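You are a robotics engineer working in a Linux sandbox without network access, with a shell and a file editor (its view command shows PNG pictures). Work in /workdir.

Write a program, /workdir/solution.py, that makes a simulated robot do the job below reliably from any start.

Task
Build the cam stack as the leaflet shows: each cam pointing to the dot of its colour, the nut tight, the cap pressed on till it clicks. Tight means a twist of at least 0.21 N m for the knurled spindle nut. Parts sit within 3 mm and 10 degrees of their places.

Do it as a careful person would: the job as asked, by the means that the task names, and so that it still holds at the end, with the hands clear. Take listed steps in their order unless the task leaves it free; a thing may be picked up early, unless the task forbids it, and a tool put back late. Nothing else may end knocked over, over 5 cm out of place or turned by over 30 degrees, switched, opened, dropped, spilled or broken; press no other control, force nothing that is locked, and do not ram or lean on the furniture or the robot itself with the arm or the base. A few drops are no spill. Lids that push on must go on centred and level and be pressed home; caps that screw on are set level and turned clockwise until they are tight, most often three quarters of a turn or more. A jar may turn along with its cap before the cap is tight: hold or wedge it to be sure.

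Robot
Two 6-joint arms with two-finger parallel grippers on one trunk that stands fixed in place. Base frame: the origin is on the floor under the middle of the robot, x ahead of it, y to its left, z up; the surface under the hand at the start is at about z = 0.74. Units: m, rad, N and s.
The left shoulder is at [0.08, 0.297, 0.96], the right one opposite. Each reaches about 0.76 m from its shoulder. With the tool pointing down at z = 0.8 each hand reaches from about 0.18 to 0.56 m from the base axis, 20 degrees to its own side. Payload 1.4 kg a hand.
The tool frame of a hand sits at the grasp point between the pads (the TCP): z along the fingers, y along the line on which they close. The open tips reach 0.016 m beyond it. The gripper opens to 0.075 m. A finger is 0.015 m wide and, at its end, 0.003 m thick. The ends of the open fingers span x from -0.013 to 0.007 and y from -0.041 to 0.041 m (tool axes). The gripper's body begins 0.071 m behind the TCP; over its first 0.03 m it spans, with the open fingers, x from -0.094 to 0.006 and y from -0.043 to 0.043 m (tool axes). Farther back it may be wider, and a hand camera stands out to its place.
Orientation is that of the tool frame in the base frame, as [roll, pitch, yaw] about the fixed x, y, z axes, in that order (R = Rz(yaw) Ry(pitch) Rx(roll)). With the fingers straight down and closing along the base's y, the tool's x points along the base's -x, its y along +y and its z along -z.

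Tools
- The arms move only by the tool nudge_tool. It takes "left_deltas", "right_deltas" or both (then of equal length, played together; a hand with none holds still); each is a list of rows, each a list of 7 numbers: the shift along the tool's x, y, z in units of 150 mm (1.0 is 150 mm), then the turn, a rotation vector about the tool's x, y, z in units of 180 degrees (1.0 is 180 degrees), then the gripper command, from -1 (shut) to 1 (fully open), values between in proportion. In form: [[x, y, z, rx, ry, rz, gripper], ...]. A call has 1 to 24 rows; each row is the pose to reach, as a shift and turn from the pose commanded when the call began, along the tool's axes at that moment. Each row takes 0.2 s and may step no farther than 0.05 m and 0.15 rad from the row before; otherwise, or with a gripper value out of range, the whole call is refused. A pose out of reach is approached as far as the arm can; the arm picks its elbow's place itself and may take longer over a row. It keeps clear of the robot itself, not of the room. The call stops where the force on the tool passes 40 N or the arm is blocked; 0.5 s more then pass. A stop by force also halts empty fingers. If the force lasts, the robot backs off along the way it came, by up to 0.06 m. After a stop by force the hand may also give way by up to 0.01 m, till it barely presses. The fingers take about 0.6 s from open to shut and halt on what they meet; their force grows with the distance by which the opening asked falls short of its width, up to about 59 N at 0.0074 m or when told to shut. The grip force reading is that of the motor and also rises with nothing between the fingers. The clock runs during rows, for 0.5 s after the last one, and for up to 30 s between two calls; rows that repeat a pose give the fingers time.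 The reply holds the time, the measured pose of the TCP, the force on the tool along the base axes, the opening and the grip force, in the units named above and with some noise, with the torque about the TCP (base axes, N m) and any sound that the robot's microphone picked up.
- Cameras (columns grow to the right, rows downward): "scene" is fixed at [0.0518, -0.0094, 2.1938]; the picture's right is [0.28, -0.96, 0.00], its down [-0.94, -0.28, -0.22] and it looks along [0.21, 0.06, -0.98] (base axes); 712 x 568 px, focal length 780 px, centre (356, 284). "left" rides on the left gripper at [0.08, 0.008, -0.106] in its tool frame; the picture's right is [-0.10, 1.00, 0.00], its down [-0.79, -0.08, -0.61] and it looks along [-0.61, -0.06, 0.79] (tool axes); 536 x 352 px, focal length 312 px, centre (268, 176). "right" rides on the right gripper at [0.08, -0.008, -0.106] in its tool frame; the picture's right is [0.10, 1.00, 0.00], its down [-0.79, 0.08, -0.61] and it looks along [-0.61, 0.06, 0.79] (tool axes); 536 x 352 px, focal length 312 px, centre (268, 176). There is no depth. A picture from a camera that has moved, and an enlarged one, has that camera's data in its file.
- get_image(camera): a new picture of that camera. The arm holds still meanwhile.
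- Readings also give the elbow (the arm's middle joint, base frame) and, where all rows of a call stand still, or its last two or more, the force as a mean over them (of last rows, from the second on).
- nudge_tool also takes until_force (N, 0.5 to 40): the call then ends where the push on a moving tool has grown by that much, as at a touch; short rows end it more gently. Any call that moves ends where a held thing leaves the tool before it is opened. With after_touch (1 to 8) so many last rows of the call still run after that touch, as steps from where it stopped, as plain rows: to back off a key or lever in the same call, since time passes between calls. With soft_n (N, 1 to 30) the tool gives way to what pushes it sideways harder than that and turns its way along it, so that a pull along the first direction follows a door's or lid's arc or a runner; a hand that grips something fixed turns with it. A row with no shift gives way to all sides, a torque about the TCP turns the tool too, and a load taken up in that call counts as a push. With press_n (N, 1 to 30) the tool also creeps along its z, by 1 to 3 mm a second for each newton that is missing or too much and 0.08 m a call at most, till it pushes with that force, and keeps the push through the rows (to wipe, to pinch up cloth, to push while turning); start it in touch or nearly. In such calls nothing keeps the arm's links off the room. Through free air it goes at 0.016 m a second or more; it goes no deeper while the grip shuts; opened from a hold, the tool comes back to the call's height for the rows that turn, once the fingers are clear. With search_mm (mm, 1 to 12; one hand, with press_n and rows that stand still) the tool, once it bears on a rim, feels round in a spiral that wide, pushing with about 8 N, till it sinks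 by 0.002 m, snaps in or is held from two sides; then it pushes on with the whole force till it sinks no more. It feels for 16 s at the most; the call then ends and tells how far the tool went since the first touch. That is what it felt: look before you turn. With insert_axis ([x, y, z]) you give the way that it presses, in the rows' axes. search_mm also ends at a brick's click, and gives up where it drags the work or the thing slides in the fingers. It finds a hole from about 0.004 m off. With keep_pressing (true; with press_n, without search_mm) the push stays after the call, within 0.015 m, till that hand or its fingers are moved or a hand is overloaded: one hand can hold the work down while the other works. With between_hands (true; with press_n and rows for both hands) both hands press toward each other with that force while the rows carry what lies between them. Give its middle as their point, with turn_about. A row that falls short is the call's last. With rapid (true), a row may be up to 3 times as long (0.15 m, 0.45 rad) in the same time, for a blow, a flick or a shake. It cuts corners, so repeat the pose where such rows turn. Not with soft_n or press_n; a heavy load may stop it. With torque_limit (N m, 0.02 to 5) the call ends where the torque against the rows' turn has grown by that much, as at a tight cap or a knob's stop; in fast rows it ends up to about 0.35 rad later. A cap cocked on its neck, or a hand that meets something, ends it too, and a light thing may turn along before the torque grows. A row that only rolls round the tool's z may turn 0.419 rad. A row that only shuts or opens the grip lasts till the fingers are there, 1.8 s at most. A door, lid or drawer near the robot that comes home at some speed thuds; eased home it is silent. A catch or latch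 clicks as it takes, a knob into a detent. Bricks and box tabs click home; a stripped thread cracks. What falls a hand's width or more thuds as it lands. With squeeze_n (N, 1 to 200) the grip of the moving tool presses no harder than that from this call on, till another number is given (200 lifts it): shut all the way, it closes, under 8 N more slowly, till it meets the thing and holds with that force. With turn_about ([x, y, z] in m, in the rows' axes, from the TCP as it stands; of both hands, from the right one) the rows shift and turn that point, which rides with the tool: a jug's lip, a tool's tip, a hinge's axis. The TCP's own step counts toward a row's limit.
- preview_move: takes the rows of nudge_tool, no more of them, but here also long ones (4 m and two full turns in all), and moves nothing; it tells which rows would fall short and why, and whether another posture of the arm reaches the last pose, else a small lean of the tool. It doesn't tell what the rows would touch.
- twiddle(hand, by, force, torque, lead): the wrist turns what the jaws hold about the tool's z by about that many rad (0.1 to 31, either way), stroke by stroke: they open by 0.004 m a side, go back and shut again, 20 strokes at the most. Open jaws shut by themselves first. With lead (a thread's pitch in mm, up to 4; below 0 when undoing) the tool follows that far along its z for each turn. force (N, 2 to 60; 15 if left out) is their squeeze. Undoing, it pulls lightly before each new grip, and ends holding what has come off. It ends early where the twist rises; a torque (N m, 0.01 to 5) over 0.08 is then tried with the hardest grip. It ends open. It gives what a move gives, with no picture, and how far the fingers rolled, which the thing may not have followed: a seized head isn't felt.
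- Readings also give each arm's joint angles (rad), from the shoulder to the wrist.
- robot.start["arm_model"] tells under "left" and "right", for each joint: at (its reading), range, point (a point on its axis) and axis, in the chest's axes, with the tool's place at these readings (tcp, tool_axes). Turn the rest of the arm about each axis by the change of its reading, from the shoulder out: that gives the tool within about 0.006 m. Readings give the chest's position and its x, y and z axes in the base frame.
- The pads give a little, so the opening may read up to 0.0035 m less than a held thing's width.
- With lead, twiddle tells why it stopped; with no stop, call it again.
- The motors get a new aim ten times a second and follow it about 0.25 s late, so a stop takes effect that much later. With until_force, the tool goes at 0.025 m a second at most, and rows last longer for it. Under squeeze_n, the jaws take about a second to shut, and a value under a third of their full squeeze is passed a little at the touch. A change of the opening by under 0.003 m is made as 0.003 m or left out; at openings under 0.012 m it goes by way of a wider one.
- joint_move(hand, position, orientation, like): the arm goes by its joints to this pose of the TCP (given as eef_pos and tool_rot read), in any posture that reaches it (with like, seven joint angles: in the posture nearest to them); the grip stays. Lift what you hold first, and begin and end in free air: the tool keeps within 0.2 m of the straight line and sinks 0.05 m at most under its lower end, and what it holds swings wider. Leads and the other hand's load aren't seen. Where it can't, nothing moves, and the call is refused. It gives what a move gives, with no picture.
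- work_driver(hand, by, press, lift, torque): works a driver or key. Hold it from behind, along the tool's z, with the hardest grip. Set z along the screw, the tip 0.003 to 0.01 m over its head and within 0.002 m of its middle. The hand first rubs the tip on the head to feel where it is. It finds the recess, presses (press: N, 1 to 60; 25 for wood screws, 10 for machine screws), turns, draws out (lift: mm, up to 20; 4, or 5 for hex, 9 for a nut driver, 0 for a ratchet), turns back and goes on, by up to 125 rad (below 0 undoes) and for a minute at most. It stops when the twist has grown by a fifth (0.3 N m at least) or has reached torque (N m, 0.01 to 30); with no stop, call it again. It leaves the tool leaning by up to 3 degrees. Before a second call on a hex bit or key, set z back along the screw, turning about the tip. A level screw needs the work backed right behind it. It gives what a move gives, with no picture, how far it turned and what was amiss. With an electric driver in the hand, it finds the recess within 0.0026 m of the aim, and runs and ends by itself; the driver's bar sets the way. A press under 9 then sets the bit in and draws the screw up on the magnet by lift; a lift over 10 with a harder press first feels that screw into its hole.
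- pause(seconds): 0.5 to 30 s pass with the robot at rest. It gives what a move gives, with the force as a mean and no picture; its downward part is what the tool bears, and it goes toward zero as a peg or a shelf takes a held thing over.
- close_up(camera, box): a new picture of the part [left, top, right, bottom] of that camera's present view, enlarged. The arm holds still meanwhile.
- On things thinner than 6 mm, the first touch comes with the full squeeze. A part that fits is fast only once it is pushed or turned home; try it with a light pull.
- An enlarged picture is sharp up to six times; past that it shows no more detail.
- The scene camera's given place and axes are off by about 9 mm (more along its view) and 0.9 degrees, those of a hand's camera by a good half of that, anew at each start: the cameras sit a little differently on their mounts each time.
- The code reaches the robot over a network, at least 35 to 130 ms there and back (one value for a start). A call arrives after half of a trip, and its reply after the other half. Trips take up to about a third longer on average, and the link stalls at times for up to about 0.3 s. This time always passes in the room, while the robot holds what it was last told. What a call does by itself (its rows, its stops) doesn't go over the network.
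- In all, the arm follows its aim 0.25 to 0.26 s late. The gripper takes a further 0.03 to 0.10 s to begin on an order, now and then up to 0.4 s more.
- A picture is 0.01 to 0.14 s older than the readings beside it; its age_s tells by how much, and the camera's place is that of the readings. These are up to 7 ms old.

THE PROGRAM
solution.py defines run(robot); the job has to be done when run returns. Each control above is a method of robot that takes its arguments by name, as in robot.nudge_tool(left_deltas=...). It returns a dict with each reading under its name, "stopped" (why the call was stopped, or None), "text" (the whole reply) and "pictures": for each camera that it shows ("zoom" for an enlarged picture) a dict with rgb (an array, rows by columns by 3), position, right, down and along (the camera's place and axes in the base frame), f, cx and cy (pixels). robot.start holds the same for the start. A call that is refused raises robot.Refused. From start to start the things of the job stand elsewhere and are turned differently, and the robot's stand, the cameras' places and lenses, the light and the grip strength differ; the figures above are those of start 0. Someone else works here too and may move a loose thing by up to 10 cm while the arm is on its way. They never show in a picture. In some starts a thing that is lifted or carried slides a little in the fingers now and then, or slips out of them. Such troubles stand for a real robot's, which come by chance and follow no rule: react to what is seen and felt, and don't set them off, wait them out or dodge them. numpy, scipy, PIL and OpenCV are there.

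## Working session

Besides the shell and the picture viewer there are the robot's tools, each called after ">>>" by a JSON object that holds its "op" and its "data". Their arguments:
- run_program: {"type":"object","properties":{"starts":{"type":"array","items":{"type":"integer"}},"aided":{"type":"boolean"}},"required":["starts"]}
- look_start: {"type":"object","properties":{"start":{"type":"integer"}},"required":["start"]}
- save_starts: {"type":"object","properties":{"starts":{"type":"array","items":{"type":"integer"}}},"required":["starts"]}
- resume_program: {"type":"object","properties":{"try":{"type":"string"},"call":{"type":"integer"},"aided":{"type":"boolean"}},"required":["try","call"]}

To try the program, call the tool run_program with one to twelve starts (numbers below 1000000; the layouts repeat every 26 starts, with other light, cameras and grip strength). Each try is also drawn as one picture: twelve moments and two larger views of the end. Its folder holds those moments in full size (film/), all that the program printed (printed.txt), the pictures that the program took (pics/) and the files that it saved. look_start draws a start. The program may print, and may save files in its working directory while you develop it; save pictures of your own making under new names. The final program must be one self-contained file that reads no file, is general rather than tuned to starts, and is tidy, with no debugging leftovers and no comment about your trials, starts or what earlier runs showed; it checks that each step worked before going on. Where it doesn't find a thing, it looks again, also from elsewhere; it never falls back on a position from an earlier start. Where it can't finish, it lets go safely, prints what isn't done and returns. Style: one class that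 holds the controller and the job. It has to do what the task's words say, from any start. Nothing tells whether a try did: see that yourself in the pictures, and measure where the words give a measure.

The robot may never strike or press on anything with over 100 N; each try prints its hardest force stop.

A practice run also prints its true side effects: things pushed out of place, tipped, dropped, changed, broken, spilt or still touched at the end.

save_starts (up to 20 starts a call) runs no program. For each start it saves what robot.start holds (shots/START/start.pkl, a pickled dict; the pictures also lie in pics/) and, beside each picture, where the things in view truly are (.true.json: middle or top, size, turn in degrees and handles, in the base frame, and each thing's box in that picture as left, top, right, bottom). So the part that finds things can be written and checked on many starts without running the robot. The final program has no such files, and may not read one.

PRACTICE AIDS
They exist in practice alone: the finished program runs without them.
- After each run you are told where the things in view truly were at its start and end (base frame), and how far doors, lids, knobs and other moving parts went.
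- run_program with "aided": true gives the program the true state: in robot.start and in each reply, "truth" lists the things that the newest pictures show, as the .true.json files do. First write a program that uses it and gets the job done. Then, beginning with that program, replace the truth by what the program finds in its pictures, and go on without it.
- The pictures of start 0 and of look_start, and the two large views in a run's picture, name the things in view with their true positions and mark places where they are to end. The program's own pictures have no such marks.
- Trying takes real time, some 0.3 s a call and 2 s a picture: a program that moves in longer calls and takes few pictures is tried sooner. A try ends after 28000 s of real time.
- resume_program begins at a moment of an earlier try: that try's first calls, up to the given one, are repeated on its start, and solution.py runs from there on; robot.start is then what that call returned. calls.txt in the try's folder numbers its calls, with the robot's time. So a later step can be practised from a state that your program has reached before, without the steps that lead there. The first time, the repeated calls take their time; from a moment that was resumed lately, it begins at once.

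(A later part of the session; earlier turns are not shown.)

```bash
cd /workdir && sed -n 185,560p solution.py
```

```text
MOVES = 40

Trouble = RuntimeError


class CamStacker:
    """Builds the cam stack.

    The joint readings are off by a few degrees, so each look at the stand or the table also refines an estimate
    of those errors; parts are measured against the fingers, and the fingers against the stand.
    """

    def __init__(self, robot):
        self.robot = robot
        self.kinds = self.make_kinds()
        self.assembly, self.board = self.stand_shape(), self.board_shape()
        self.stacked = []
        self.idle = [0.09] * 2
        self.parts, self.boards, self.bare = [], [], None
        self.surveys = self.fumbles = 0
        # For each arm six joint offsets, six of play and six of the camera's mount; then the stand's x, y and yaw.
        self.errors = np.zeros(39)
        self.doubt = np.diag(np.square(([0.035] * 6 + [PLAY] * 6 + [0.005] * 3 + [0.007] * 3) * 2 + [1, 1, 3]))
        self.arms = [self.make_arm('left', 1, 0), self.make_arm('right', -1, 18)]
        self.hand, self.reply, self.sounds = self.arms[0], robot.start, ''
        self.berth, self.lost, self.unchecked, self.clicked = np.zeros(2), None, False, False

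    # -------------------------------------------------------------- kinematics

    def make_arm(self, name, sign, first):
        start = self.robot.start
        limits = np.delete(start['arm_model'][name]['range'], 2, axis=0)
        limits[2, 0] = STRAIGHT_ELBOW
        arm = Record(name=name, sign=sign, limits=limits, slot=first + np.arange(18), opening=OPEN, held=None, push=0, lean=0,
                     camera=self.make_view(start['pictures'][name], None), cast=np.zeros(2),
                     mount=inverse(self.read_tool(start, name)) @ self.read_camera(start['pictures'][name]))
        self.read(arm, start)
        arm.aim = arm.joints.copy()
        return arm

    @staticmethod
    def read_tool(reply, name):
        return frame(reply[name + '_eef_pos'], Rotation.from_euler('xyz', reply[name + '_tool_rot']).as_matrix())

    @staticmethod
    def read_camera(picture):
        left, _, right = np.linalg.svd(np.c_[picture['right'], picture['down'], picture['along']])
        return frame(picture['position'], left @ right)

    def read(self, arm, reply):
        arm.joints = np.delete(reply[arm.name + '_joint angles'], 2)
        arm.width = reply[arm.name + '_gripper_width']
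        self.sharpen(arm, self.read_tool(reply, arm.name))

    def sharpen(self, arm, tool):
        """Brings the joint readings into line with a finer reading of the tool's pose."""
        weights = np.array([5, 5, 5, 1, 1, 1])
        pose, axes, points = self.chain(arm, arm.joints)
        rates = self.rates(axes, points, pose[:3, 3]) * weights[:, None]
        arm.joints = arm.joints + np.linalg.solve(rates.T @ rates + 0.003 * np.eye(6), rates.T @ (gap(tool, pose) * weights))

    @staticmethod
    def chain(arm, joints):
        """The tool's pose at these joint angles, with the direction of each joint's axis and a point on it."""
        side = arm.sign
        turret = rot_z(-side * joints[0])
        upper = turret @ rot_y(joints[1])
        fore = upper @ rot_y(joints[2] - np.pi / 2)
        wrist = fore @ rot_y(joints[3] - np.pi / 2)
        palm = wrist @ rot_x(side * (joints[4] - np.pi / 2))
        tool = palm @ rot_z(side * joints[5]) @ DOWN
        links = [SHOULDER * [1, side, 1], turret @ TURRET, upper @ UPPER_ARM, fore @ FOREARM, wrist @ WRIST, np.zeros(3)]
        points = np.cumsum(links, axis=0)
        axes = np.array([-side * UP, turret[:, 1], turret[:, 1], turret[:, 1], side * wrist[:, 0], side * palm[:, 2]])
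        return frame(points[-1] + tool @ HAND, tool), axes, points

    @staticmethod
    def rates(axes, points, place):
        """How a frame at the place shifts and turns for a turn about each axis."""
        return np.r_[np.cross(axes, place - points).T, axes.T]

    def bias(self, arm):
        return self.errors[arm.slot[:6]] + self.errors[arm.slot[6:12]]

    def tool(self, arm, joints=None):
        """The tool's true pose, as far as the arm's errors are known."""
        return self.chain(arm, (arm.joints if joints is None else joints) + self.bias(arm))[0]

    def lens(self, arm):
        """The camera's true pose in the tool frame."""
        return moved(arm.mount, self.errors[arm.slot[12:]])

    def solve(self, arm, pose, margin=0.04):
        """The joint readings that put the tool at the pose, or None if that is out of reach."""
        side = arm.sign
        centre = pose[:3, 3] - pose[:3, :3] @ HAND - SHOULDER * [1, side, 1]
        azimuth = heading(centre)
        turn = rot_z(-azimuth) @ pose[:3, :3] @ DOWN
        pitch = np.arctan2(turn[0, 2], turn[2, 2])
        ahead, _, above = rot_z(-azimuth) @ centre - rot_y(pitch) @ WRIST - TURRET
        upper, fore = UPPER_ARM[2], np.linalg.norm(FOREARM)
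        fold = (ahead ** 2 + above ** 2 - upper ** 2 - fore ** 2) / (2 * upper * fore)
        if abs(fold) > 1:
            return None
        fold = np.arccos(fold)
        shoulder = np.arctan2(ahead, above) - np.arctan2(fore * np.sin(fold), upper + fore * np.cos(fold))
        elbow = fold + np.arctan2(FOREARM[2], FOREARM[0])
        joints = np.array([-side * azimuth, shoulder, elbow, pitch + np.pi - shoulder - elbow,
                           np.pi / 2 - side * np.arcsin(np.clip(turn[1, 2], -1, 1)), side * np.arctan2(turn[1, 0], turn[1, 1])])
        joints -= self.bias(arm)
        return joints if self.room(arm, joints) > margin else None

    def solve_all(self, arm, poses, margin=0.04):
        """The joint readings for each of the poses, or None if one of them is out of reach."""
        path = [self.solve(arm, pose, margin) for pose in poses]
        return None if any(joints is None for joints in path) else path

    @staticmethod
    def stretch(joints):
        """Grows from 1 as the elbow straightens; there the hand strays from its readings, the more so the faster it goes."""
        return 1 / np.sin(np.clip(joints[2] - np.arctan2(FOREARM[2], FOREARM[0]), 0.1, np.pi / 2))

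    @staticmethod
    def room(arm, joints):
        return min((joints - arm.limits[:, 0]).min(), (arm.limits[:, 1] - joints).min())

    # ------------------------------------------------------------------ motion

    def send(self, mover, rows):
        """Plays rows on one arm and notes the readings and sounds that come back."""
        self.reply = self.robot.nudge_tool(**{mover.name + '_deltas': rows})
        for arm in self.arms:
            self.read(arm, self.reply)
        self.sounds += ''.join(line for line in self.reply['text'].splitlines() if line.startswith('heard'))

    def drive(self, arm, aims):
        """Sends joint aims to the motors, one to a row. Tells whether they all ran."""
        steps, last = [], arm.aim
        for aim in aims:
            step = gap(self.chain(arm, aim)[0], self.chain(arm, last)[0])
            count = int(max(np.linalg.norm(step[:3]) / 0.045, np.linalg.norm(step[3:]) / 0.135)) + 1
            steps.extend(np.linspace(last, aim, count + 1)[1:])
            last = aim
        for batch in np.array_split(steps, (len(steps) + 21) // 22):
            back = inverse(self.chain(arm, arm.aim)[0])
            shifts = [back @ self.chain(arm, aim)[0] for aim in batch]
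            grip = 2 * arm.opening / OPEN - 1
            self.send(arm, [np.r_[shift[:3, 3] / 0.15, spin_of(shift[:3, :3]) / np.pi, grip].tolist() for shift in shifts])
            if self.reply['stopped'] or 'out of reach' in self.reply['text'] and np.abs(arm.joints - batch[-1]).max() > 0.05:
                arm.aim, arm.push = arm.joints.copy(), 0
                return False
            arm.aim = batch[-1]
        return True

    def follow(self, arm, path, pace=0.035, free=True):
        """Goes through the joint positions; each aim leads its joint by what friction holds that joint back."""
        path = np.vstack([arm.joints, path])
        poses = [self.chain(arm, joints)[0] for joints in path]
        steps = np.array([gap(b, a) for a, b in zip(poses, poses[1:])])
        effort = np.maximum(np.linalg.norm(steps[:, :3], axis=1), np.linalg.norm(steps[:, 3:], axis=1) * 0.27) / pace
        along = np.r_[0, np.cumsum(np.maximum(effort, np.abs(np.diff(self.stretch(path.T))) / 0.12) + 1e-9)]
        count = int(along[-1] + 2.5)
        speed = np.minimum(np.minimum(np.arange(count) + 1, count - np.arange(count)) * 0.4 - 0.1, 1)
        lag = arm.aim - arm.joints - self.flex(arm, arm.joints, arm.push)
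        held, aims, way, lead = path[0].copy(), [], np.zeros(6), np.zeros(6)
        for mark in np.cumsum(speed) / speed.sum() * along[-1]:
            joints = np.array([np.interp(mark, along, column) for column in path.T])
            moving = np.abs(joints - held) > np.where((joints - held) * way > 0, 0, 0.4 * LEAST_STEP)
            turning = moving & ((joints - held) * way <= 0)
            taut = free & (way == 0) & (np.abs(lag * np.sign(joints - held) / DEAD_BAND - 1.3) < 0.6)
            way[moving], held[moving] = np.sign(joints - held)[moving], joints[moving]
            lead[turning] = np.where(taut, lag, way * DEAD_BAND)[turning]
            aims.append(held + lead + self.flex(arm, held, arm.push))
        done = self.drive(arm, aims + aims[-1:])
        self.loosen(arm, np.abs(path[-1] - path[0]).max())
        if done and free and not arm.push:
            arm.aim = arm.aim + 0.4 * np.abs(way) * np.clip(arm.joints + way * DEAD_BAND - arm.aim, -0.03, 0.03)
        return done

    def flex(self, arm, joints, force):
        """How far the soft joints give while the pads push straight down with the force."""
        pose, axes, points = self.chain(arm, joints + self.bias(arm))
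        return -force * self.rates(axes, points, apply(pose, PAD))[2] / STIFFNESS

    def press(self, arm, force):
        """Eases the downward push of the hand to this force, and keeps it there."""
        change = self.flex(arm, arm.joints, force - arm.push)
        count, arm.push = int(abs(force - arm.push) / 4) + 2, force
        return self.drive(arm, arm.aim + np.outer(np.linspace(0, 1, count + 1)[1:], change))

    def line(self, arm, target):
        """Joint positions along the straight way to the target, or None if it leaves the arm's reach."""
        start = self.tool(arm)
        step = gap(target, start)
        count = int(max(np.linalg.norm(step[:3]) / 0.01, np.linalg.norm(step[3:]) / 0.05)) + 1
        return self.solve_all(arm, [moved(start, step * share) for share in np.linspace(0, 1, count + 1)[1:]], 0.0)

    def glide(self, arm, target, pace=0.02, free=True):
        path = self.line(arm, target)
        if path is None:
            raise Trouble('a straight move leaves the reach of the %s arm' % arm.name)
        return self.follow(arm, path, pace, free)

    def trim(self, arm, target, point, allowed, tries=4):
        """Brings a point on the tool within the allowed errors, moving only those joints that do it most exactly."""
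        for _ in range(tries):
            pose, axes, points = self.chain(arm, arm.joints + self.bias(arm))
            error = gap(target @ frame(point), pose @ frame(point)) / allowed
            if np.abs(error).max() < 1:
                return True
            rates = self.rates(axes, points, apply(pose, point)) / allowed[:, None]
            best, least = None, error @ error
            for chosen in itertools.product((0, 1), repeat=6):
                part = rates * chosen
                step = np.linalg.solve(part.T @ part + np.eye(6), part.T @ error)
                step = np.sign(step) * np.maximum(np.abs(step), LEAST_STEP) * chosen
                slack = 1 - np.clip(np.sign(step) * (arm.aim - arm.joints) / DEAD_BAND, -1, 1)
                cost = np.sum((error - rates @ step) ** 2) + np.sum((part * SCATTER * (0.7 + 0.4 * slack)) ** 2)
                if cost < least and self.room(arm, arm.joints + step) > 0.025:
                    best, least = step, cost
            if best is None or not best.any():
                break
            self.follow(arm, [arm.joints + best], 0.01)
        return False

    def set_grip(self, arm, opening):
        arm.opening = min(opening, OPEN)
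        self.drive(arm, [arm.aim] * 3)

    # ------------------------------------------------------------------ shapes

    @staticmethod
    def lathe(profile, angles=None, closed=True, spacing=1.0, faint=()):
        """Edge samples of a body given by loops (radius, height) in mm; a radius may vary with the angle."""
        angles = np.arange(72) * 5 * DEG if angles is None else angles
        loops = np.array([np.c_[r * np.cos(angles), r * np.sin(angles), np.full(len(angles), z)] for r, z in profile])
        ahead = np.roll(loops, -1, axis=1)
        normals = unit(np.cross(np.roll(ahead, -1, axis=0) - loops, np.roll(loops, -1, axis=0) - ahead))
        rows = []
        for k in range(len(loops)):
            if closed or 0 < k < len(loops) - 1:
                length = np.linalg.norm(ahead[k] - loops[k], axis=1)
                rows.append(np.c_[(loops[k] + ahead[k]) / 2, unit(ahead[k] - loops[k]), normals[k - 1], normals[k],
                                  length, np.full(len(angles), 0.3 if k in faint else 1.0)])
            rise = loops[(k + 1) % len(loops)] - loops[k]
            if (closed or k < len(loops) - 1) and abs(rise[0, 2]) > 1.2:
                count = int(np.ceil(abs(rise[0, 2]) / spacing))
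                for share in (np.arange(count) + 0.5) / count:
                    rows.append(np.c_[loops[k] + share * rise, unit(rise), np.roll(normals[k], 1, axis=0), normals[k],
                                      np.linalg.norm(rise, axis=1) / count, np.ones(len(angles))])
        return np.vstack(rows)

    @staticmethod
    def shape(edges, slabs):
        """A shape from edge samples and from solid slabs (bottom, top, inner radius, outer radius), all in mm."""
        creased = np.einsum('ij,ij->i', edges[:, 6:9], edges[:, 9:12]) < np.cos(25 * DEG)
        slabs = [(z0 * MM, z1 * MM, np.broadcast_to(r0, 360) * MM, np.broadcast_to(r1, 360) * MM)
                 for z0, z1, r0, r1 in slabs]
        points = edges[:, :3] * MM
        middle = (points.min(axis=0) + points.max(axis=0)) / 2
        return Record(points=points, tangents=edges[:, 3:6], left=edges[:, 6:9], right=edges[:, 9:12],
                      length=edges[:, 12] * MM, trust=edges[:, 13], creased=creased, slabs=slabs,
                      middle=middle, span=np.linalg.norm(points - middle, axis=1).max())

    @staticmethod
    def hexagon(flats, angles):
        return flats / 2 / np.cos(angles % (60 * DEG) - 30 * DEG)

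    @staticmethod
    def teardrop(base, nose, tip, angles):
        """Radius of the hull of a circle at the origin and a smaller one whose far side lies at tip."""
        normals = np.arange(1440) * 0.25 * DEG
        support = np.maximum(base, (tip - nose) * np.cos(normals) + nose)
        return (support / np.maximum(np.cos(angles[:, None] - normals), 1e-6)).min(axis=1)

    @staticmethod
    def hidden(points, eye, bodies):
        """Which points are screened from the eye by one of the (shape, pose) bodies."""
        blocked = np.zeros(len(points), bool)
        for shape, pose in bodies:
            back = inverse(pose)
            start = apply(back, points)
            way = unit(apply(back, eye) - start)
            rate = np.where(np.abs(way[:, 2]) < 1e-6, 1e-6, way[:, 2])
            level = np.maximum(np.einsum('ij,ij->i', way[:, :2], way[:, :2]), 1e-9)
            nearest = -np.einsum('ij,ij->i', start[:, :2], way[:, :2]) / level
            miss = np.linalg.norm(start[:, :2] + nearest[:, None] * way[:, :2], axis=1)
            for bottom, top, inner, outer in shape.slabs:
                half = np.sqrt(np.maximum(outer.max() ** 2 - miss ** 2, 0) / level)
                a, b = (bottom - start[:, 2]) / rate, (top - start[:, 2]) / rate
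                enter = np.maximum(np.maximum(np.minimum(a, b), nearest - half), 0.3 * MM)
                leave = np.minimum(np.maximum(a, b), nearest + half)
                rays = np.flatnonzero((leave > enter) & ~blocked)
                steps = enter[rays, None] + (leave - enter)[rays, None] * np.linspace(0.01, 0.99, 9)
                x = start[rays, 0, None] + steps * way[rays, 0, None]
                y = start[rays, 1, None] + steps * way[rays, 1, None]
                sector, radius = np.rint(np.arctan2(y, x) / DEG).astype(int) % 360, np.hypot(x, y)
                blocked[rays] = ((radius > inner[sector]) & (radius < outer[sector])).any(axis=1)
        return blocked

    def visible(self, shape, pose, eye, others=()):
        """Indices of the edge samples that show from the eye, and whether each lies on an outline."""
        towards = apply(inverse(pose), eye) - shape.points
        left = np.einsum('ij,ij->i', shape.left, towards) > 0
        right = np.einsum('ij,ij->i', shape.right, towards) > 0
        index = np.flatnonzero((left != right) | (left & shape.creased))
        index = index[~self.hidden(apply(pose, shape.points[index]), eye, [(shape, pose), *others])]
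        return index, (left != right)[index]

    def cam_shape(self):
        angles = np.unique(np.r_[0:360:5, 1:10:2, 351:360:2]) * DEG
        every = np.arange(360) * DEG
        rim, hole, mouth = self.teardrop(18, 5, 31, angles), self.hexagon(14.3, angles), self.hexagon(16.3, angles)
        edges = self.lathe([(rim, -4.45), (rim, 4.45), (mouth, 4.45), (hole, 3.45), (hole, -3.45), (mouth, -4.45)], angles)
        return self.shape(edges, [(-4.35, 4.35, self.hexagon(16.5, every), self.teardrop(17.8, 4.8, 30.8, every)),
                                  (-3.45, 3.45, self.hexagon(14.5, every), 17)])

    def tube_shape(self, outer, inner, half, ease=0.5, bevel=0.8):
        edges = self.lathe([(outer - ease, -half), (outer, ease - half), (outer, half - ease), (outer - ease, half),
                            (inner + bevel, half), (inner, half - bevel), (inner, bevel - half), (inner + bevel, -half)])
        return self.shape(edges, [(0.1 - half, half - 0.1, inner + bevel + 0.1, outer - ease - 0.1),
                                  (bevel - half, half - bevel, inner + 0.1, outer - 0.1)])

    def nut_shape(self):
        edges = self.lathe([(10, -7.5), (10, -2.4), (14.9, -2.4), (15.7, -1.6), (15.7, 6.7), (14.9, 7.5), (5.95, 7.5),
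                            (5.15, 6.7), (5.15, -6.7), (5.95, -7.5)], faint=(3, 4))
        return self.shape(edges, [(-2.3, 7.4, 6.05, 14.8), (-1.6, 6.7, 5.25, 15.6), (-7.4, -2.2, 5.95, 9.9)])

    def cap_shape(self):
        edges = self.lathe([(0.01, 1), (4.05, 1), (4.05, -10.1), (4.8, -10.85), (10.85, -10.85), (10.85, -5.1), (13.9, -3.65),
                            (14.6, -2.95), (14.6, 8.2), (12.2, 10.85), (0.01, 10.85)], closed=False, faint=(6, 7, 8))
        return self.shape(edges, [(-10.75, -5, 4.8, 10.75), (-5.1, 10.75, -1, 10.75), (-2.95, 8.2, -1, 14.5)])

    def stand_shape(self):
        angles = np.arange(72) * 5 * DEG
        six = self.hexagon(13.92, angles)
        deck, step, shoulder, thread, top = np.array([DECK, STEP, HEX_TOP, THREAD_TOP, PIN_TOP]) / MM
        edges = [self.lathe([(1, 2), (53.5, 2), (53.5, deck - 1.2), (52.3, deck), (1, deck)],
                            np.arange(180) * 2 * DEG, False, 2, (2, 3)),
                 self.lathe([(20, deck + 0.3), (11.7, deck + 0.3), (11.7, step), (1, step)], angles, False, 2),
                 self.lathe([(11.7, step), (six, step), (six, shoulder - 2), (6.15, shoulder), (4.92, shoulder), (4.92, thread),
                             (3.97, thread + 0.01), (3.97, top - 1.3), (2.67, top), (0.01, top)],
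                            angles, False, 2, (2, 3, 4, 5, 6))]
        for centre in DOT_PLACES / MM:
            dot = self.lathe([(7.5, deck - 1), (7.5, deck), (0.01, deck)], angles[::2], False)
            dot[:, :2] += centre[:2]
            dot[:, 6:9] = -UP
            edges.append(dot)
        return self.shape(np.vstack(edges), [(0.1, deck - 1.2, -1, 53.4), (deck - 1, step - 0.1, -1, 11.6),
                                             (step, shoulder - 2, -1, self.hexagon(13.6, np.arange(360) * DEG)),
                                             (shoulder - 2, thread, -1, 4.8), (thread, top - 1.3, -1, 3.85)])

    @staticmethod
    def strokes(corners, left, right, spacing):
        """Edge samples along the straight lines between corners, with the normals of the faces that meet there."""
        rows = []
        for a, b in zip(corners, corners[1:]):
            length = np.linalg.norm(b - a)
            count = int(length / spacing) + 1
            rows += [np.r_[a + (b - a) * (k + 0.5) / count, unit(b - a), left, right, length / count, 1] for k in range(count)]
        return rows

    def board_shape(self):
        corners = np.array([[1, 1, 0], [-1, 1, 0], [-1, -1, 0], [1, -1, 0], [1, 1, 0]]) * BOARD / MM
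        rows = [self.strokes([a + level * UP * BOARD / MM, b + level * UP * BOARD / MM], unit(a + b), level * UP, 4)
                for a, b in zip(corners, corners[1:]) for level in (-1, 1)]
        reach = np.abs(np.c_[np.cos(np.arange(360) * DEG), np.sin(np.arange(360) * DEG)] / BOARD[:2]).max(axis=1)
        return self.shape(np.vstack(rows), [(-BOARD[2] / MM, BOARD[2] / MM, -1, 1 / reach / MM)])

    def finger_shape(self):
        sides = [(FINGER + [0, OPEN / 2, 0]) * [1, side, 1] / MM for side in (1, -1)]
        return self.shape(np.vstack([self.strokes(corners, [1, 0, 0], [-1, 0, 0], 1) for corners in sides]), [])

    # ---------------------------------------------------------------- pictures

    @staticmethod
```

```bash
cd /workdir && sed -n 1155,1570p solution.py
```

```text
        """Balls (x, y, z, radius) that fill the hand, in tool axes."""
        balls = []
        for z, back, thick in FIN:
            radius = thick / 2
            count = int((7 - back - thick) / max(thick, 3)) + 2
            balls += [[x, side * (opening / MM / 2 + radius), z, radius]
                      for x in np.linspace(back + radius, 7 - radius, count) for side in (1, -1)]
        balls += [[x, y, -82, 22] for x in (-76, -55, -34, -13) for y in (-26, 0, 26)]
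        balls += [[-44, 0, z, 40] for z in (-125, -160, -195)] + [[80, 0, -106, 20], [45, 0, -115, 15]]
        return np.array(balls) * MM

    def obstacles(self, arm, spare=(), parked=True):
        """Boxes (pose, three half sizes) and cylinders (pose, radius and half height) that the arm has to avoid."""
        if self.bare is None:
            return [(frame([0.55, 0, TABLE]), (0.2, 1, PIN_TOP + 0.01)), (frame([0, 0, TABLE]), (1, 1, 0.05))] + BODY
        things = [(frame([0, 0, TABLE - 1]), (2, 2, 1))] + [(board, BOARD + [0.0025, 0.0025, 0]) for board in self.boards] + BODY
        other = self.arms[arm is self.arms[0]]
        things.append(((self.rest(other) if parked else self.tool(other)) @ frame([-0.02, 0, -0.1]), (0.11, 0.12)))
        bodies = [(part.kind, part.pose) for part in self.parts if not any(part is other for other in spare)]
        if 'stand' not in spare:
            things += [(self.stand, size) for size in ((STAND_RADIUS, DECK), (0.008, HEX_TOP), (0.005, PIN_TOP))]
            bodies += [(kind, self.stand @ seat) for kind, seat in self.stacked]
        for kind, pose in bodies:
            things.append((pose, (kind.radius, kind.half)))
            if kind.keyed:
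                things.append((pose @ frame([0.02, 0, 0]), (0.011, kind.half)))
        return things

    @staticmethod
    def distances(points, things):
        """How far each point lies outside the nearest of the things."""
        nearest = np.full(points.shape[:-1], np.inf)
        for pose, size in things:
            local = np.abs(apply(inverse(pose), points))
            if len(size) == 2:
                local = np.stack([np.hypot(local[..., 0], local[..., 1]), local[..., 2]], axis=-1)
            beyond = local - size
            nearest = np.minimum(nearest, np.linalg.norm(np.maximum(beyond, 0), axis=-1) + np.minimum(beyond.max(axis=-1), 0))
        return nearest

    def clearance(self, arm, path, things, opening=None, loaded=True):
        """The room around the hand, its load, the wrist with its motor and the forearm at each of the joint positions."""
        balls = self.hand_balls(arm.opening if opening is None else opening)
        if loaded and arm.held is not None:
            shape = arm.held.kind.shape
            balls = np.vstack([balls, np.c_[apply(arm.held.grasp, shape.points[::23]), np.zeros(len(shape.points[::23]))]])
        points = []
        for joints in path:
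            pose, axes, links = self.chain(arm, joints + self.bias(arm))
            motor = links[4] + 0.06 * arm.sign * axes[4]
            points.append(np.vstack([apply(pose, balls[:, :3]), np.linspace(links[2], links[3], 5), links[4], motor]))
        return (self.distances(np.array(points), things) - np.r_[balls[:, 3], [0.055] * 6, 0.045]).min(axis=1)

    def travel(self, arm, goal):
        """Goes to the joint position through free air, by way of raised positions where the direct way is too close."""
        things = self.obstacles(arm, parked=False)
        ends = self.clearance(arm, [arm.joints, goal], things)
        routes = [np.array([arm.joints, arm.joints + first, goal + last, goal]) for first in LIFTS for last in LIFTS]
        routes = [route for route in routes if min(self.room(arm, joints) for joints in route[1:3]) > -0.01]
        best, most = None, -np.inf
        for route in sorted(routes, key=lambda route: np.linalg.norm(np.diff(route, axis=0) * LEVERS, axis=1).sum()):
            path = np.vstack([np.linspace(a, b, int(np.linalg.norm((b - a) * LEVERS) / 0.015) + 2)[1:]
                              for a, b in zip(route, route[1:])])
            away = np.linalg.norm((path[:, None] - route[[0, -1]]) * LEVERS, axis=2)
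            wanted = np.minimum((ends - 0.003 + 0.15 * away).min(axis=1), 0.035)
            spare = (self.clearance(arm, path, things) - wanted).min()
            if spare > most:
                best, most = path, spare
            if spare >= 0:
                break
        if most < -0.012:
            raise Trouble('the %s arm has no free way' % arm.name)
        if not self.follow(arm, best):
            raise Trouble('the %s arm was stopped on its way' % arm.name)

    @staticmethod
    def rest(arm):
        return frame(REST * [1, arm.sign, 1], DOWN)

    def park(self, arm):
        rest = self.solve(arm, self.rest(arm))
        if np.abs(rest - arm.joints).max() > 0.15:
            self.travel(arm, rest)

    def take_turn(self, arm):
        """Clears the way for this arm and makes it the working one."""
        self.park(self.arms[arm is self.arms[0]])
        self.hand = arm

    # ---------------------------------------------------------------- looking about

    def face(self, arm, point, distance, swing=0.0):
        """Moves the camera to where it shows the point above the fingers. Tells whether there is such a place."""
        lens = self.lens(arm)
        ahead = lens[:3, 3] + np.outer(distance * np.array([1, 1.15, 1.3, 1.5]), lens[:3, :3] @ unit(np.array([0, -0.28, 1])))
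        azimuth = heading(point - SHOULDER * [1, arm.sign, 1]) + swing
        options = []
        for k, turn, tilt in itertools.product(range(4), np.arange(-40, 41, 20) * DEG, np.arange(-16, 50, 8) * DEG):
            rotation = aimed(azimuth + turn, tilt)
            joints = self.solve(arm, frame(point - rotation @ ahead[k], rotation), 0.1)
            if joints is not None:
                options.append((0.2 * k + abs(turn) + abs(tilt) + self.strain(arm, joints), joints))
        things = self.obstacles(arm)
        for _, joints in sorted(options, key=lambda option: option[0]):
            if self.clearance(arm, [joints], things)[0] > 0.03:
                self.travel(arm, joints)
                return True
        return False

    def scan(self, arm):
        """Pictures of all of the table that the arm can reach, from other sides at each survey."""
        self.take_turn(arm)
        arm.opening, views = OPEN if arm.held is None else arm.opening, []
        for reach, bearing in SCAN:
            point = SHOULDER * [1, arm.sign, 0] + TABLE * UP + rot_z(arm.sign * bearing * DEG) @ [reach, 0, 0]
            if self.face(arm, point, 0.34, (0, 40, -40)[self.surveys % 3] * DEG):
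                views.append(self.look(arm))
        return views

    def see_stand(self, arm):
        """Measures the stand from where the hand is, searching the whole view if it has been moved."""
        return self.track_stand(self.look_at_stand(arm, self.stand)) or self.sight_stand(arm)

    def study_stand(self, arm, views):
        """Finds the stand in the views and looks at it from three sides, which shows the arm's errors."""
        sightings = [found for found in map(self.spot_stand, views) if found is not None]
        if not sightings:
            return False
        place, seen = max(sightings, key=lambda found: found.score * found.seen).pose[:3, 3], 0
        for swing in (0, 60 * DEG, -60 * DEG):
            measure = self.see_stand if seen or self.surveys else self.sight_stand
            if self.face(arm, place + 0.03 * UP, 0.3, swing) and measure(arm):
                place, seen = self.stand[:3, 3], seen + 1
        return seen >= 2

    def survey(self):
        """Finds the stand, the boards and all loose parts."""
        views, found = [], False
        for arm in self.arms:
            own = self.scan(arm)
            if self.bare is None:
                self.calibrate_camera(arm, own)
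            views += own
            found |= self.study_stand(arm, views)
        if not found:
            raise Trouble('the stand is not to be seen')
        views = [self.refresh(view) for view in views]
        self.map_table(views)
        self.list_parts(views)
        self.surveys += 1

    # ------------------------------------------------------------------ planning

    def seat(self):
        """The kind of the next part and where it belongs on the stand."""
        name = ORDER[len(self.stacked)]
        kind = self.kinds['cam' if name in DOTS else name]
        height = kind.half + (PIN_TOP - CAP_DEPTH if name == 'cap' else STEP + sum(2 * below.half for below, _ in self.stacked))
        return kind, frame(height * UP, rot_z(60 * DEG * DOTS.index(name) if kind.keyed else 0))

    @staticmethod
    def face_up(kind, grasp):
        """The grasp, with a part that has two like faces taken to show its upper one to the hand."""
        return grasp @ frame(rotation=rot_x(np.pi)) if kind.flips and grasp[2, 2] > 0 else grasp

    @staticmethod
    def pinched(grasp):
        """Whether the fingers close on a part's faces and not across its diameter."""
        return abs(grasp[1, 2]) > 0.7

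    def contact(self, kind, turn):
        """The line on a part that the pads should cover with the tool turned so against it, and the part's width there."""
        if self.pinched(turn.T):
            return np.outer(np.linspace(0.009, 0.002, 10) - kind.radius, turn[:, 2]), 2 * kind.half
        return np.outer(np.linspace(*kind.band, 10), UP), 2 * kind.radius

    @staticmethod
    def cover(line):
        """The share of a line, given in tool axes, that lies well within the pads."""
        x, z = line[..., 0], line[..., 2]
        inside = np.minimum(np.minimum(FINGER[5, 2] - z, 0.6 * (FINGER[4, 0] - x)), 0.7 * (x - z + 0.0205))
        return np.clip(inside / 0.002, 0, 1).mean(axis=-1)

    @staticmethod
    def slant(grasp):
        """How far the fingers point outward from straight down while the part that they hold is level."""
        return np.arctan2(-grasp[0, 2], -grasp[2, 2])

    def strain(self, arm, joints):
        """A cost that grows toward the ends of the joints' ranges and with the stretch of the arm."""
        if joints is None:
            return np.inf
        rooms = np.minimum(joints - arm.limits[:, 0], arm.limits[:, 1] - joints)
        return np.sum(0.03 / rooms) + 0.06 * (self.stretch(joints) ** 2 - 1)

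    def over_stand(self, grasp, yaw, height):
        """The tool's pose that holds a part on the spindle's axis."""
        return self.stand @ frame(height * UP, rot_z(yaw)) @ inverse(grasp)

    def lowest(self, grasp):
        """How far down the spindle the next part can be guided before the pin meets the gripper's body."""
        return max(self.seat()[1][2, 3], PIN_TOP - (grasp[2, 3] + 0.056) / max(-grasp[2, 2], 0.7))

    def plan_place(self, arm, grasp, margin=0.09):
        """The cost of bringing the next part onto the spindle in this grasp, and the best yaw for it."""
        kind, seat = self.seat()
        grasp = self.face_up(kind, grasp)
        slant, best = self.slant(grasp), (np.inf, None)
        if not -20 * DEG < slant < 42 * DEG or abs(grasp[1, 2]) > 0.35:
            return best
        ahead = heading(self.stand[:3, 3] - SHOULDER * [1, arm.sign, 1]) - self.errors[-1] - heading(grasp[1, :3]) + np.pi / 2
        for yaw in [heading(seat[:3, 0])] if kind.keyed else ahead + np.array([0, -35, 35]) * DEG:
            heights = (PIN_TOP + kind.half + HOVER, self.lowest(grasp))
            cost = max(self.strain(arm, self.solve(arm, self.over_stand(grasp, yaw, height), margin)) for height in heights)
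            best = min(best, (cost + (slant / (35 * DEG)) ** 2, yaw), key=lambda option: option[0])
        return best

    def resting(self, kind, pose):
        """The pose that a part let go on the table falls into, and the cost of that fall and of the regrasps it leaves."""
        axis = pose[:3, 2]
        rests = [(UP, 0, 55), (-UP, 0, 55)] if kind.flips else [(UP, 0, 35), (unit(axis * [1, 1, 0] + 1e-9), 1, 22), (-UP, 2, 35)]
        options = [(REGRASP * more + 2 * (angle_between(axis, way) / (limit * DEG)) ** 4, way) for way, more, limit in rests]
        cost, way = min(options, key=lambda option: option[0])
        rest = frame(pose[:3, 3], turn_onto(axis, way) @ pose[:3, :3])
        return raised(rest, TABLE - apply(rest, kind.shape.points[::7])[:, 2].min()), cost

    def detour(self, kind, grasp):
        """What it costs to set a part down from this grasp and pick it up again."""
        if self.pinched(grasp):
            return REGRASP + 0.7
        slant = self.slant(grasp)
        rests = [(0, 0, 55), (180, 0, 55)] if kind.flips else [(0, 0, 35), (90, 1, 22), (-90, 1, 22), (180, 2, 35)]
        return REGRASP + min(REGRASP * more + 2 * (max(abs(wrap(slant - (turn + 8) * DEG)) / DEG - 36, 0) / limit) ** 2
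                             for turn, more, limit in rests)

    @staticmethod
    def backed(pose, distance):
        """The tool drawn back and up from the pose, in the plane of its fingers."""
        return frame(pose[:3, 3] + distance * unit(UP - pose[2, 1] * pose[:3, 1] - pose[:3, 2]), pose[:3, :3])

    def snug(self, arm, part, turn, leeway, approach):
        """The best place for the tool, turned so against the part, where the pads cover its side and the hand is clear.

        The leeway is how much of the usual margin round the hand may be given up.
        """
        band, span = self.contact(part.kind, turn)
        opening = span + GAPE
        cover = self.cover(SEATS[:, None] + (band - band.mean(axis=0)) @ turn)
        places = apply(part.pose, band.mean(axis=0) - SEATS @ turn.T)
        rotation, balls = part.pose[:3, :3] @ turn, self.hand_balls(opening)
        things = self.obstacles(arm, [part])
        near = [thing for thing in things if self.distances(places[0], [thing]) < 0.15]
        room = (self.distances(places[:, None] + balls[:, :3] @ rotation.T, near) - balls[:, 3]).min(axis=1) + leeway
        costs = 2 * (1 - cover) + np.linalg.norm(SEATS - PAD, axis=1) / 0.02 + 0.3 * (0.0015 / np.maximum(room, 1e-5)) ** 2
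        k = np.argmin(np.where(cover > 0.45, costs, np.inf))
        pose = frame(places[k], rotation)
        path = self.solve_all(arm, [self.backed(pose, distance) for distance in np.linspace(0, approach, 5)])
        if room[k] < 0.0005 or path is None or self.clearance(arm, path, things, opening, False).min() < -leeway:
            return None
        sight = part.pose[:3, 3] + np.outer([0.012, 0.024, 0.036], unit(apply(pose, arm.mount[:3, 3]) - part.pose[:3, 3]))
        screened = np.clip(1 - self.distances(sight, [(board, BOARD) for board in self.boards]).min() / 0.012, 0, 1)
        cost = costs[k] + 0.8 * screened
        return Record(arm=arm, pose=pose, span=span, opening=opening, hover=path[-1], cost=cost, leeway=leeway, slide=None)

    def change(self, arm, rotation, present):
        """What it costs to leave the posture of the present arm, if there is one."""
        if present is None:
            return 0
        return min(np.linalg.norm(spin_of(rotation @ self.tool(arm)[:3, :3].T)), 0.6) if arm is present else 1

    def plan_pick(self, part, present=None, leeway=0.0):
        """The best way to grip the part; it favours the posture that the present arm is in."""
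        kind, options, worths = part.kind, [], {}
        ways = [(tilt, 0) for tilt in range(-176, 181, 4)] + [(90, 90), (90, -90)] * kind.flips
        for azimuth, (tilt, twist) in itertools.product(range(0, 360, 10), ways):
            askew = abs(np.sin(azimuth * DEG)) * (kind.keyed and not twist)
            if askew > 0.51:
                continue
            turn = aimed(azimuth * DEG, tilt * DEG) @ rot_z(twist * DEG)
            hold = frame(self.contact(kind, turn)[0].mean(axis=0) - turn @ PAD, turn)
            pose = part.pose @ hold
            if pose[2, 2] > -0.55 or pose[2, 0] > 0.68 or abs(pose[2, 1]) > 0.6:
                continue
            for arm in self.arms:
                joints = self.solve(arm, pose, 0.07)
                if joints is not None:
                    key = arm.name, tilt, azimuth * kind.keyed
                    if key not in worths:
                        worths[key] = min(self.plan_place(arm, inverse(hold))[0], self.detour(kind, inverse(hold)))
                    cost = worths[key] + self.strain(arm, joints) + 3 * pose[2, 1] ** 2 + 0.5 * askew ** 2
                    options.append((cost + self.change(arm, pose[:3, :3], present), arm, turn))
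        best = None
        for cost, arm, turn in sorted(options, key=lambda option: option[0]):
            if best is not None and cost + 0.3 > best.cost:
                break
            plan = self.snug(arm, part, turn, leeway, APPROACH)
            if plan is not None and (best is None or cost + plan.cost < best.cost):
                best, plan.cost = plan, cost + plan.cost
        return best

    def free_spots(self, arm, spare=()):
        """The table's cells, and how far each lies from the nearest thing or from what is not bare table."""
        under = np.linalg.norm(GRID - self.stand[:2, 3], axis=2) < STAND_RADIUS + 0.012
        self.bare |= under
        bare = cv2.morphologyEx(self.bare.astype(np.uint8), cv2.MORPH_CLOSE, np.ones((13, 13)))
        cells = np.dstack([GRID, np.full(GRID.shape[:2], TABLE + 0.006)])
        return cv2.distanceTransform(bare, cv2.DIST_L2, 5) * CELL, self.distances(cells, self.obstacles(arm, spare)[1:])

    def plan_nudge(self, part, present):
        """A way to slide a part that cannot be gripped into the open, with the shut fingertips in its hole or on its top."""
        centre, level, options = part.pose[:3, 3], abs(part.pose[2, 2]), []
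        heights = apply(part.pose, part.kind.shape.points)[:, 2]
        top = min(heights.max(), centre[2] + part.kind.half / max(level, 0.1))
        sink = top - heights.min() - 2 * part.kind.half if level > 0.5 else 0
        near = np.abs(np.linalg.norm(GRID - centre[:2], axis=2) - NUDGE) < CELL
        for arm in self.arms:
            handy = np.abs(np.linalg.norm(GRID - SHOULDER[:2] * [1, arm.sign], axis=2) - 0.35)
            spot = GRID[near][(np.minimum(*self.free_spots(arm, [part])) - 0.2 * handy)[near].argmax()]
            slide = np.r_[spot - centre[:2], -sink]
            things = self.obstacles(arm, [part])
            for azimuth, tilt in itertools.product(np.arange(0, 360, 20) * DEG, np.arange(0, 46, 15) * DEG):
                rotation = aimed(azimuth, tilt)
                pose = frame([*centre[:2], top - 0.005] - rotation @ TIP, rotation)
                dip, end = (frame(pose[:3, 3] + slide * leg, rotation) for leg in LEGS)
                path = self.solve_all(arm, (self.backed(pose, APPROACH), pose, dip, end, self.backed(end, APPROACH)), 0.07)
                if path is not None:
                    room = min(self.clearance(arm, path, things[1:], 0).min(), self.clearance(arm, path[:1], things, 0.03)[0])
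                    cost = self.strain(arm, path[1]) + 2 * tilt + 0.003 / max(room, 1e-4) + self.change(arm, rotation, present)
                    if room > 0.001:
                        options.append(Record(arm=arm, pose=pose, opening=0.03, hover=path[0], cost=cost, slide=slide))
        return min(options, key=lambda plan: plan.cost, default=None)

    def plan_stage(self, arm):
        """Where and how to set the held part down so that it can be picked up better: the tool's pose and the part's."""
        kind, grasp = arm.held.kind, arm.held.grasp
        shoulder = SHOULDER[:2] * [1, arm.sign]
        room = np.maximum(np.minimum(*self.free_spots(arm)), 1e-3)
        costs = ((np.linalg.norm(GRID - shoulder, axis=2) - 0.3) / 0.1) ** 2 + (0.06 / room) ** 4
        costs += 0.5 * np.linalg.norm(GRID - self.stand[:2, 3], axis=2)
        options, things = [], self.obstacles(arm)
        balls = self.hand_balls(arm.held.span + GAPE)
        leans = [(0, 45), (0, -45)] if self.pinched(grasp) else [(tilt, 0) for tilt in range(-42, 55, 3)]
        for _ in range(3):
            spot, rent = GRID.reshape(-1, 2)[costs.argmin()], costs.min()
            costs[np.linalg.norm(GRID - spot, axis=2) < 0.08] = np.inf
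            for swing, (tilt, roll) in itertools.product(np.arange(-90, 91, 30) * DEG, np.radians(leans)):
                rotation = aimed(heading(spot - shoulder) + swing, tilt, roll)
                bottom = (apply(grasp, kind.shape.points[::7]) @ rotation[2]).min()
                drop = max(bottom - (balls[:, :3] @ rotation[2] - balls[:, 3]).min(), 0)
                pose = frame([*(spot - rotation[:2] @ grasp[:3, 3]), TABLE + 0.0015 + drop - bottom], rotation)
                path = self.solve_all(arm, [raised(pose, height) for height in (0, APPROACH / 2, APPROACH)], 0.07)
                if path is not None:
                    rest, cost = self.resting(kind, pose @ grasp)
                    tip = angle_between(rest[:3, 2], (pose @ grasp)[:3, 2])
                    cost += 0.3 * rent + (drop / 0.004) ** 2 + self.strain(arm, path[0]) + tip
                    options.append((cost, pose, rest, path))
        best, tried = None, 0
        for cost, pose, rest, path in sorted(options, key=lambda option: option[0]):
            if tried == 6 or best is not None and cost + 2.5 > best[0]:
                break
            if self.clearance(arm, path, things, arm.held.span + GAPE, False).min() > 0.001:
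                again, tried = self.plan_pick(Record(kind=kind, pose=rest)), tried + 1
                if again is not None and (best is None or cost + again.cost < best[0]):
                    best = cost + again.cost, pose, rest
        if best is None:
            raise Trouble('there is no place to set the %s down' % kind.name)
        return best[1:]

    def plan_drag(self):
        """Where the stand should be for both hands to reach over it, as near as a straight slide can bring it."""
        here = self.stand[:2, 3]
        edge, room = self.free_spots(self.arms[0], ['stand'])
        reach = [np.maximum(np.linalg.norm(GRID - SHOULDER[:2] * [1, arm.sign], axis=2) - 0.425, 0) for arm in self.arms]
        costs = (reach[0] / 0.03) ** 2 + (reach[1] / 0.045) ** 2 + np.linalg.norm(GRID - here, axis=2)
        costs += (np.maximum(0.36 - GRID[..., 0], 0) / 0.02) ** 2
        costs += (0.02 / np.maximum(room - STAND_RADIUS, 0.005)) ** 2 + np.where(edge > STAND_RADIUS + 0.006, 0, 100)
        start = np.rint((here - GRID[0, 0]) / CELL).astype(int)
        for cell in np.transpose(np.unravel_index(np.argsort(costs, axis=None), costs.shape)):
            if costs[tuple(cell)] > costs[tuple(start)] - 0.6 or np.linalg.norm(cell - start) * CELL < 0.02:
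                return None
            way = tuple(np.rint(np.linspace(start, cell, 30)).astype(int).T)
            if room[way].min() >= min(STAND_RADIUS + 0.012, room[tuple(start)] - 0.002):
                return GRID[tuple(cell)]

    def plan_tow(self, goal, only=None):
        """The arm, and its poses at both ends, that hold the spindle lowest down while it slides to the goal."""
        options, way = [], np.r_[goal - self.stand[:2, 3], 0]
        way += TOW_LAG * unit(way)
        arms = [only] if only else self.arms
        for arm, swing, tilt in itertools.product(arms, np.arange(0, 360, 30) * DEG, np.arange(35, 66, 5) * DEG):
            rotation, things = aimed(self.errors[-1] + swing, tilt), self.obstacles(arm)
            for height in np.arange(0.04, 0.11, 0.005):
                start = frame(self.stand[:3, 3] + height * UP - rotation @ [-0.004, 0, 0.002], rotation)
                end = frame(start[:3, 3] + way, rotation)
                entry = frame(start[:3, 3] - 0.05 * unit(rotation[:, 2] * [1, 1, 0]), rotation)
                path = self.solve_all(arm, (start, entry, end, end @ inverse(start) @ entry), 0.08)
                if path is None:
                    break
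                towing = [*np.linspace(path[0], path[2], 6), path[3]]
                if (self.clearance(arm, path[:2], things, 0.045).min() > 0.004
                        and self.clearance(arm, towing, self.obstacles(arm, ['stand']), 0.045).min() > 0.012):
                    askew = np.abs(np.cross(rotation[:, 2], unit(way))[2])
                    cost = height / 0.02 + askew + max(self.strain(arm, joints) for joints in path)
                    options.append((cost, arm, entry, start, end))
                    break
        if not options:
            raise Trouble('the stand is out of reach')
        return min(options, key=lambda option: option[0])[1:]

    # ------------------------------------------------------------ handling parts

    def draw_back(self, arm, targets):
        """Leaves a tight place along the first of these straight ways that is within reach."""
        for target in targets:
            if self.line(arm, target) is not None:
                return self.glide(arm, target)
```

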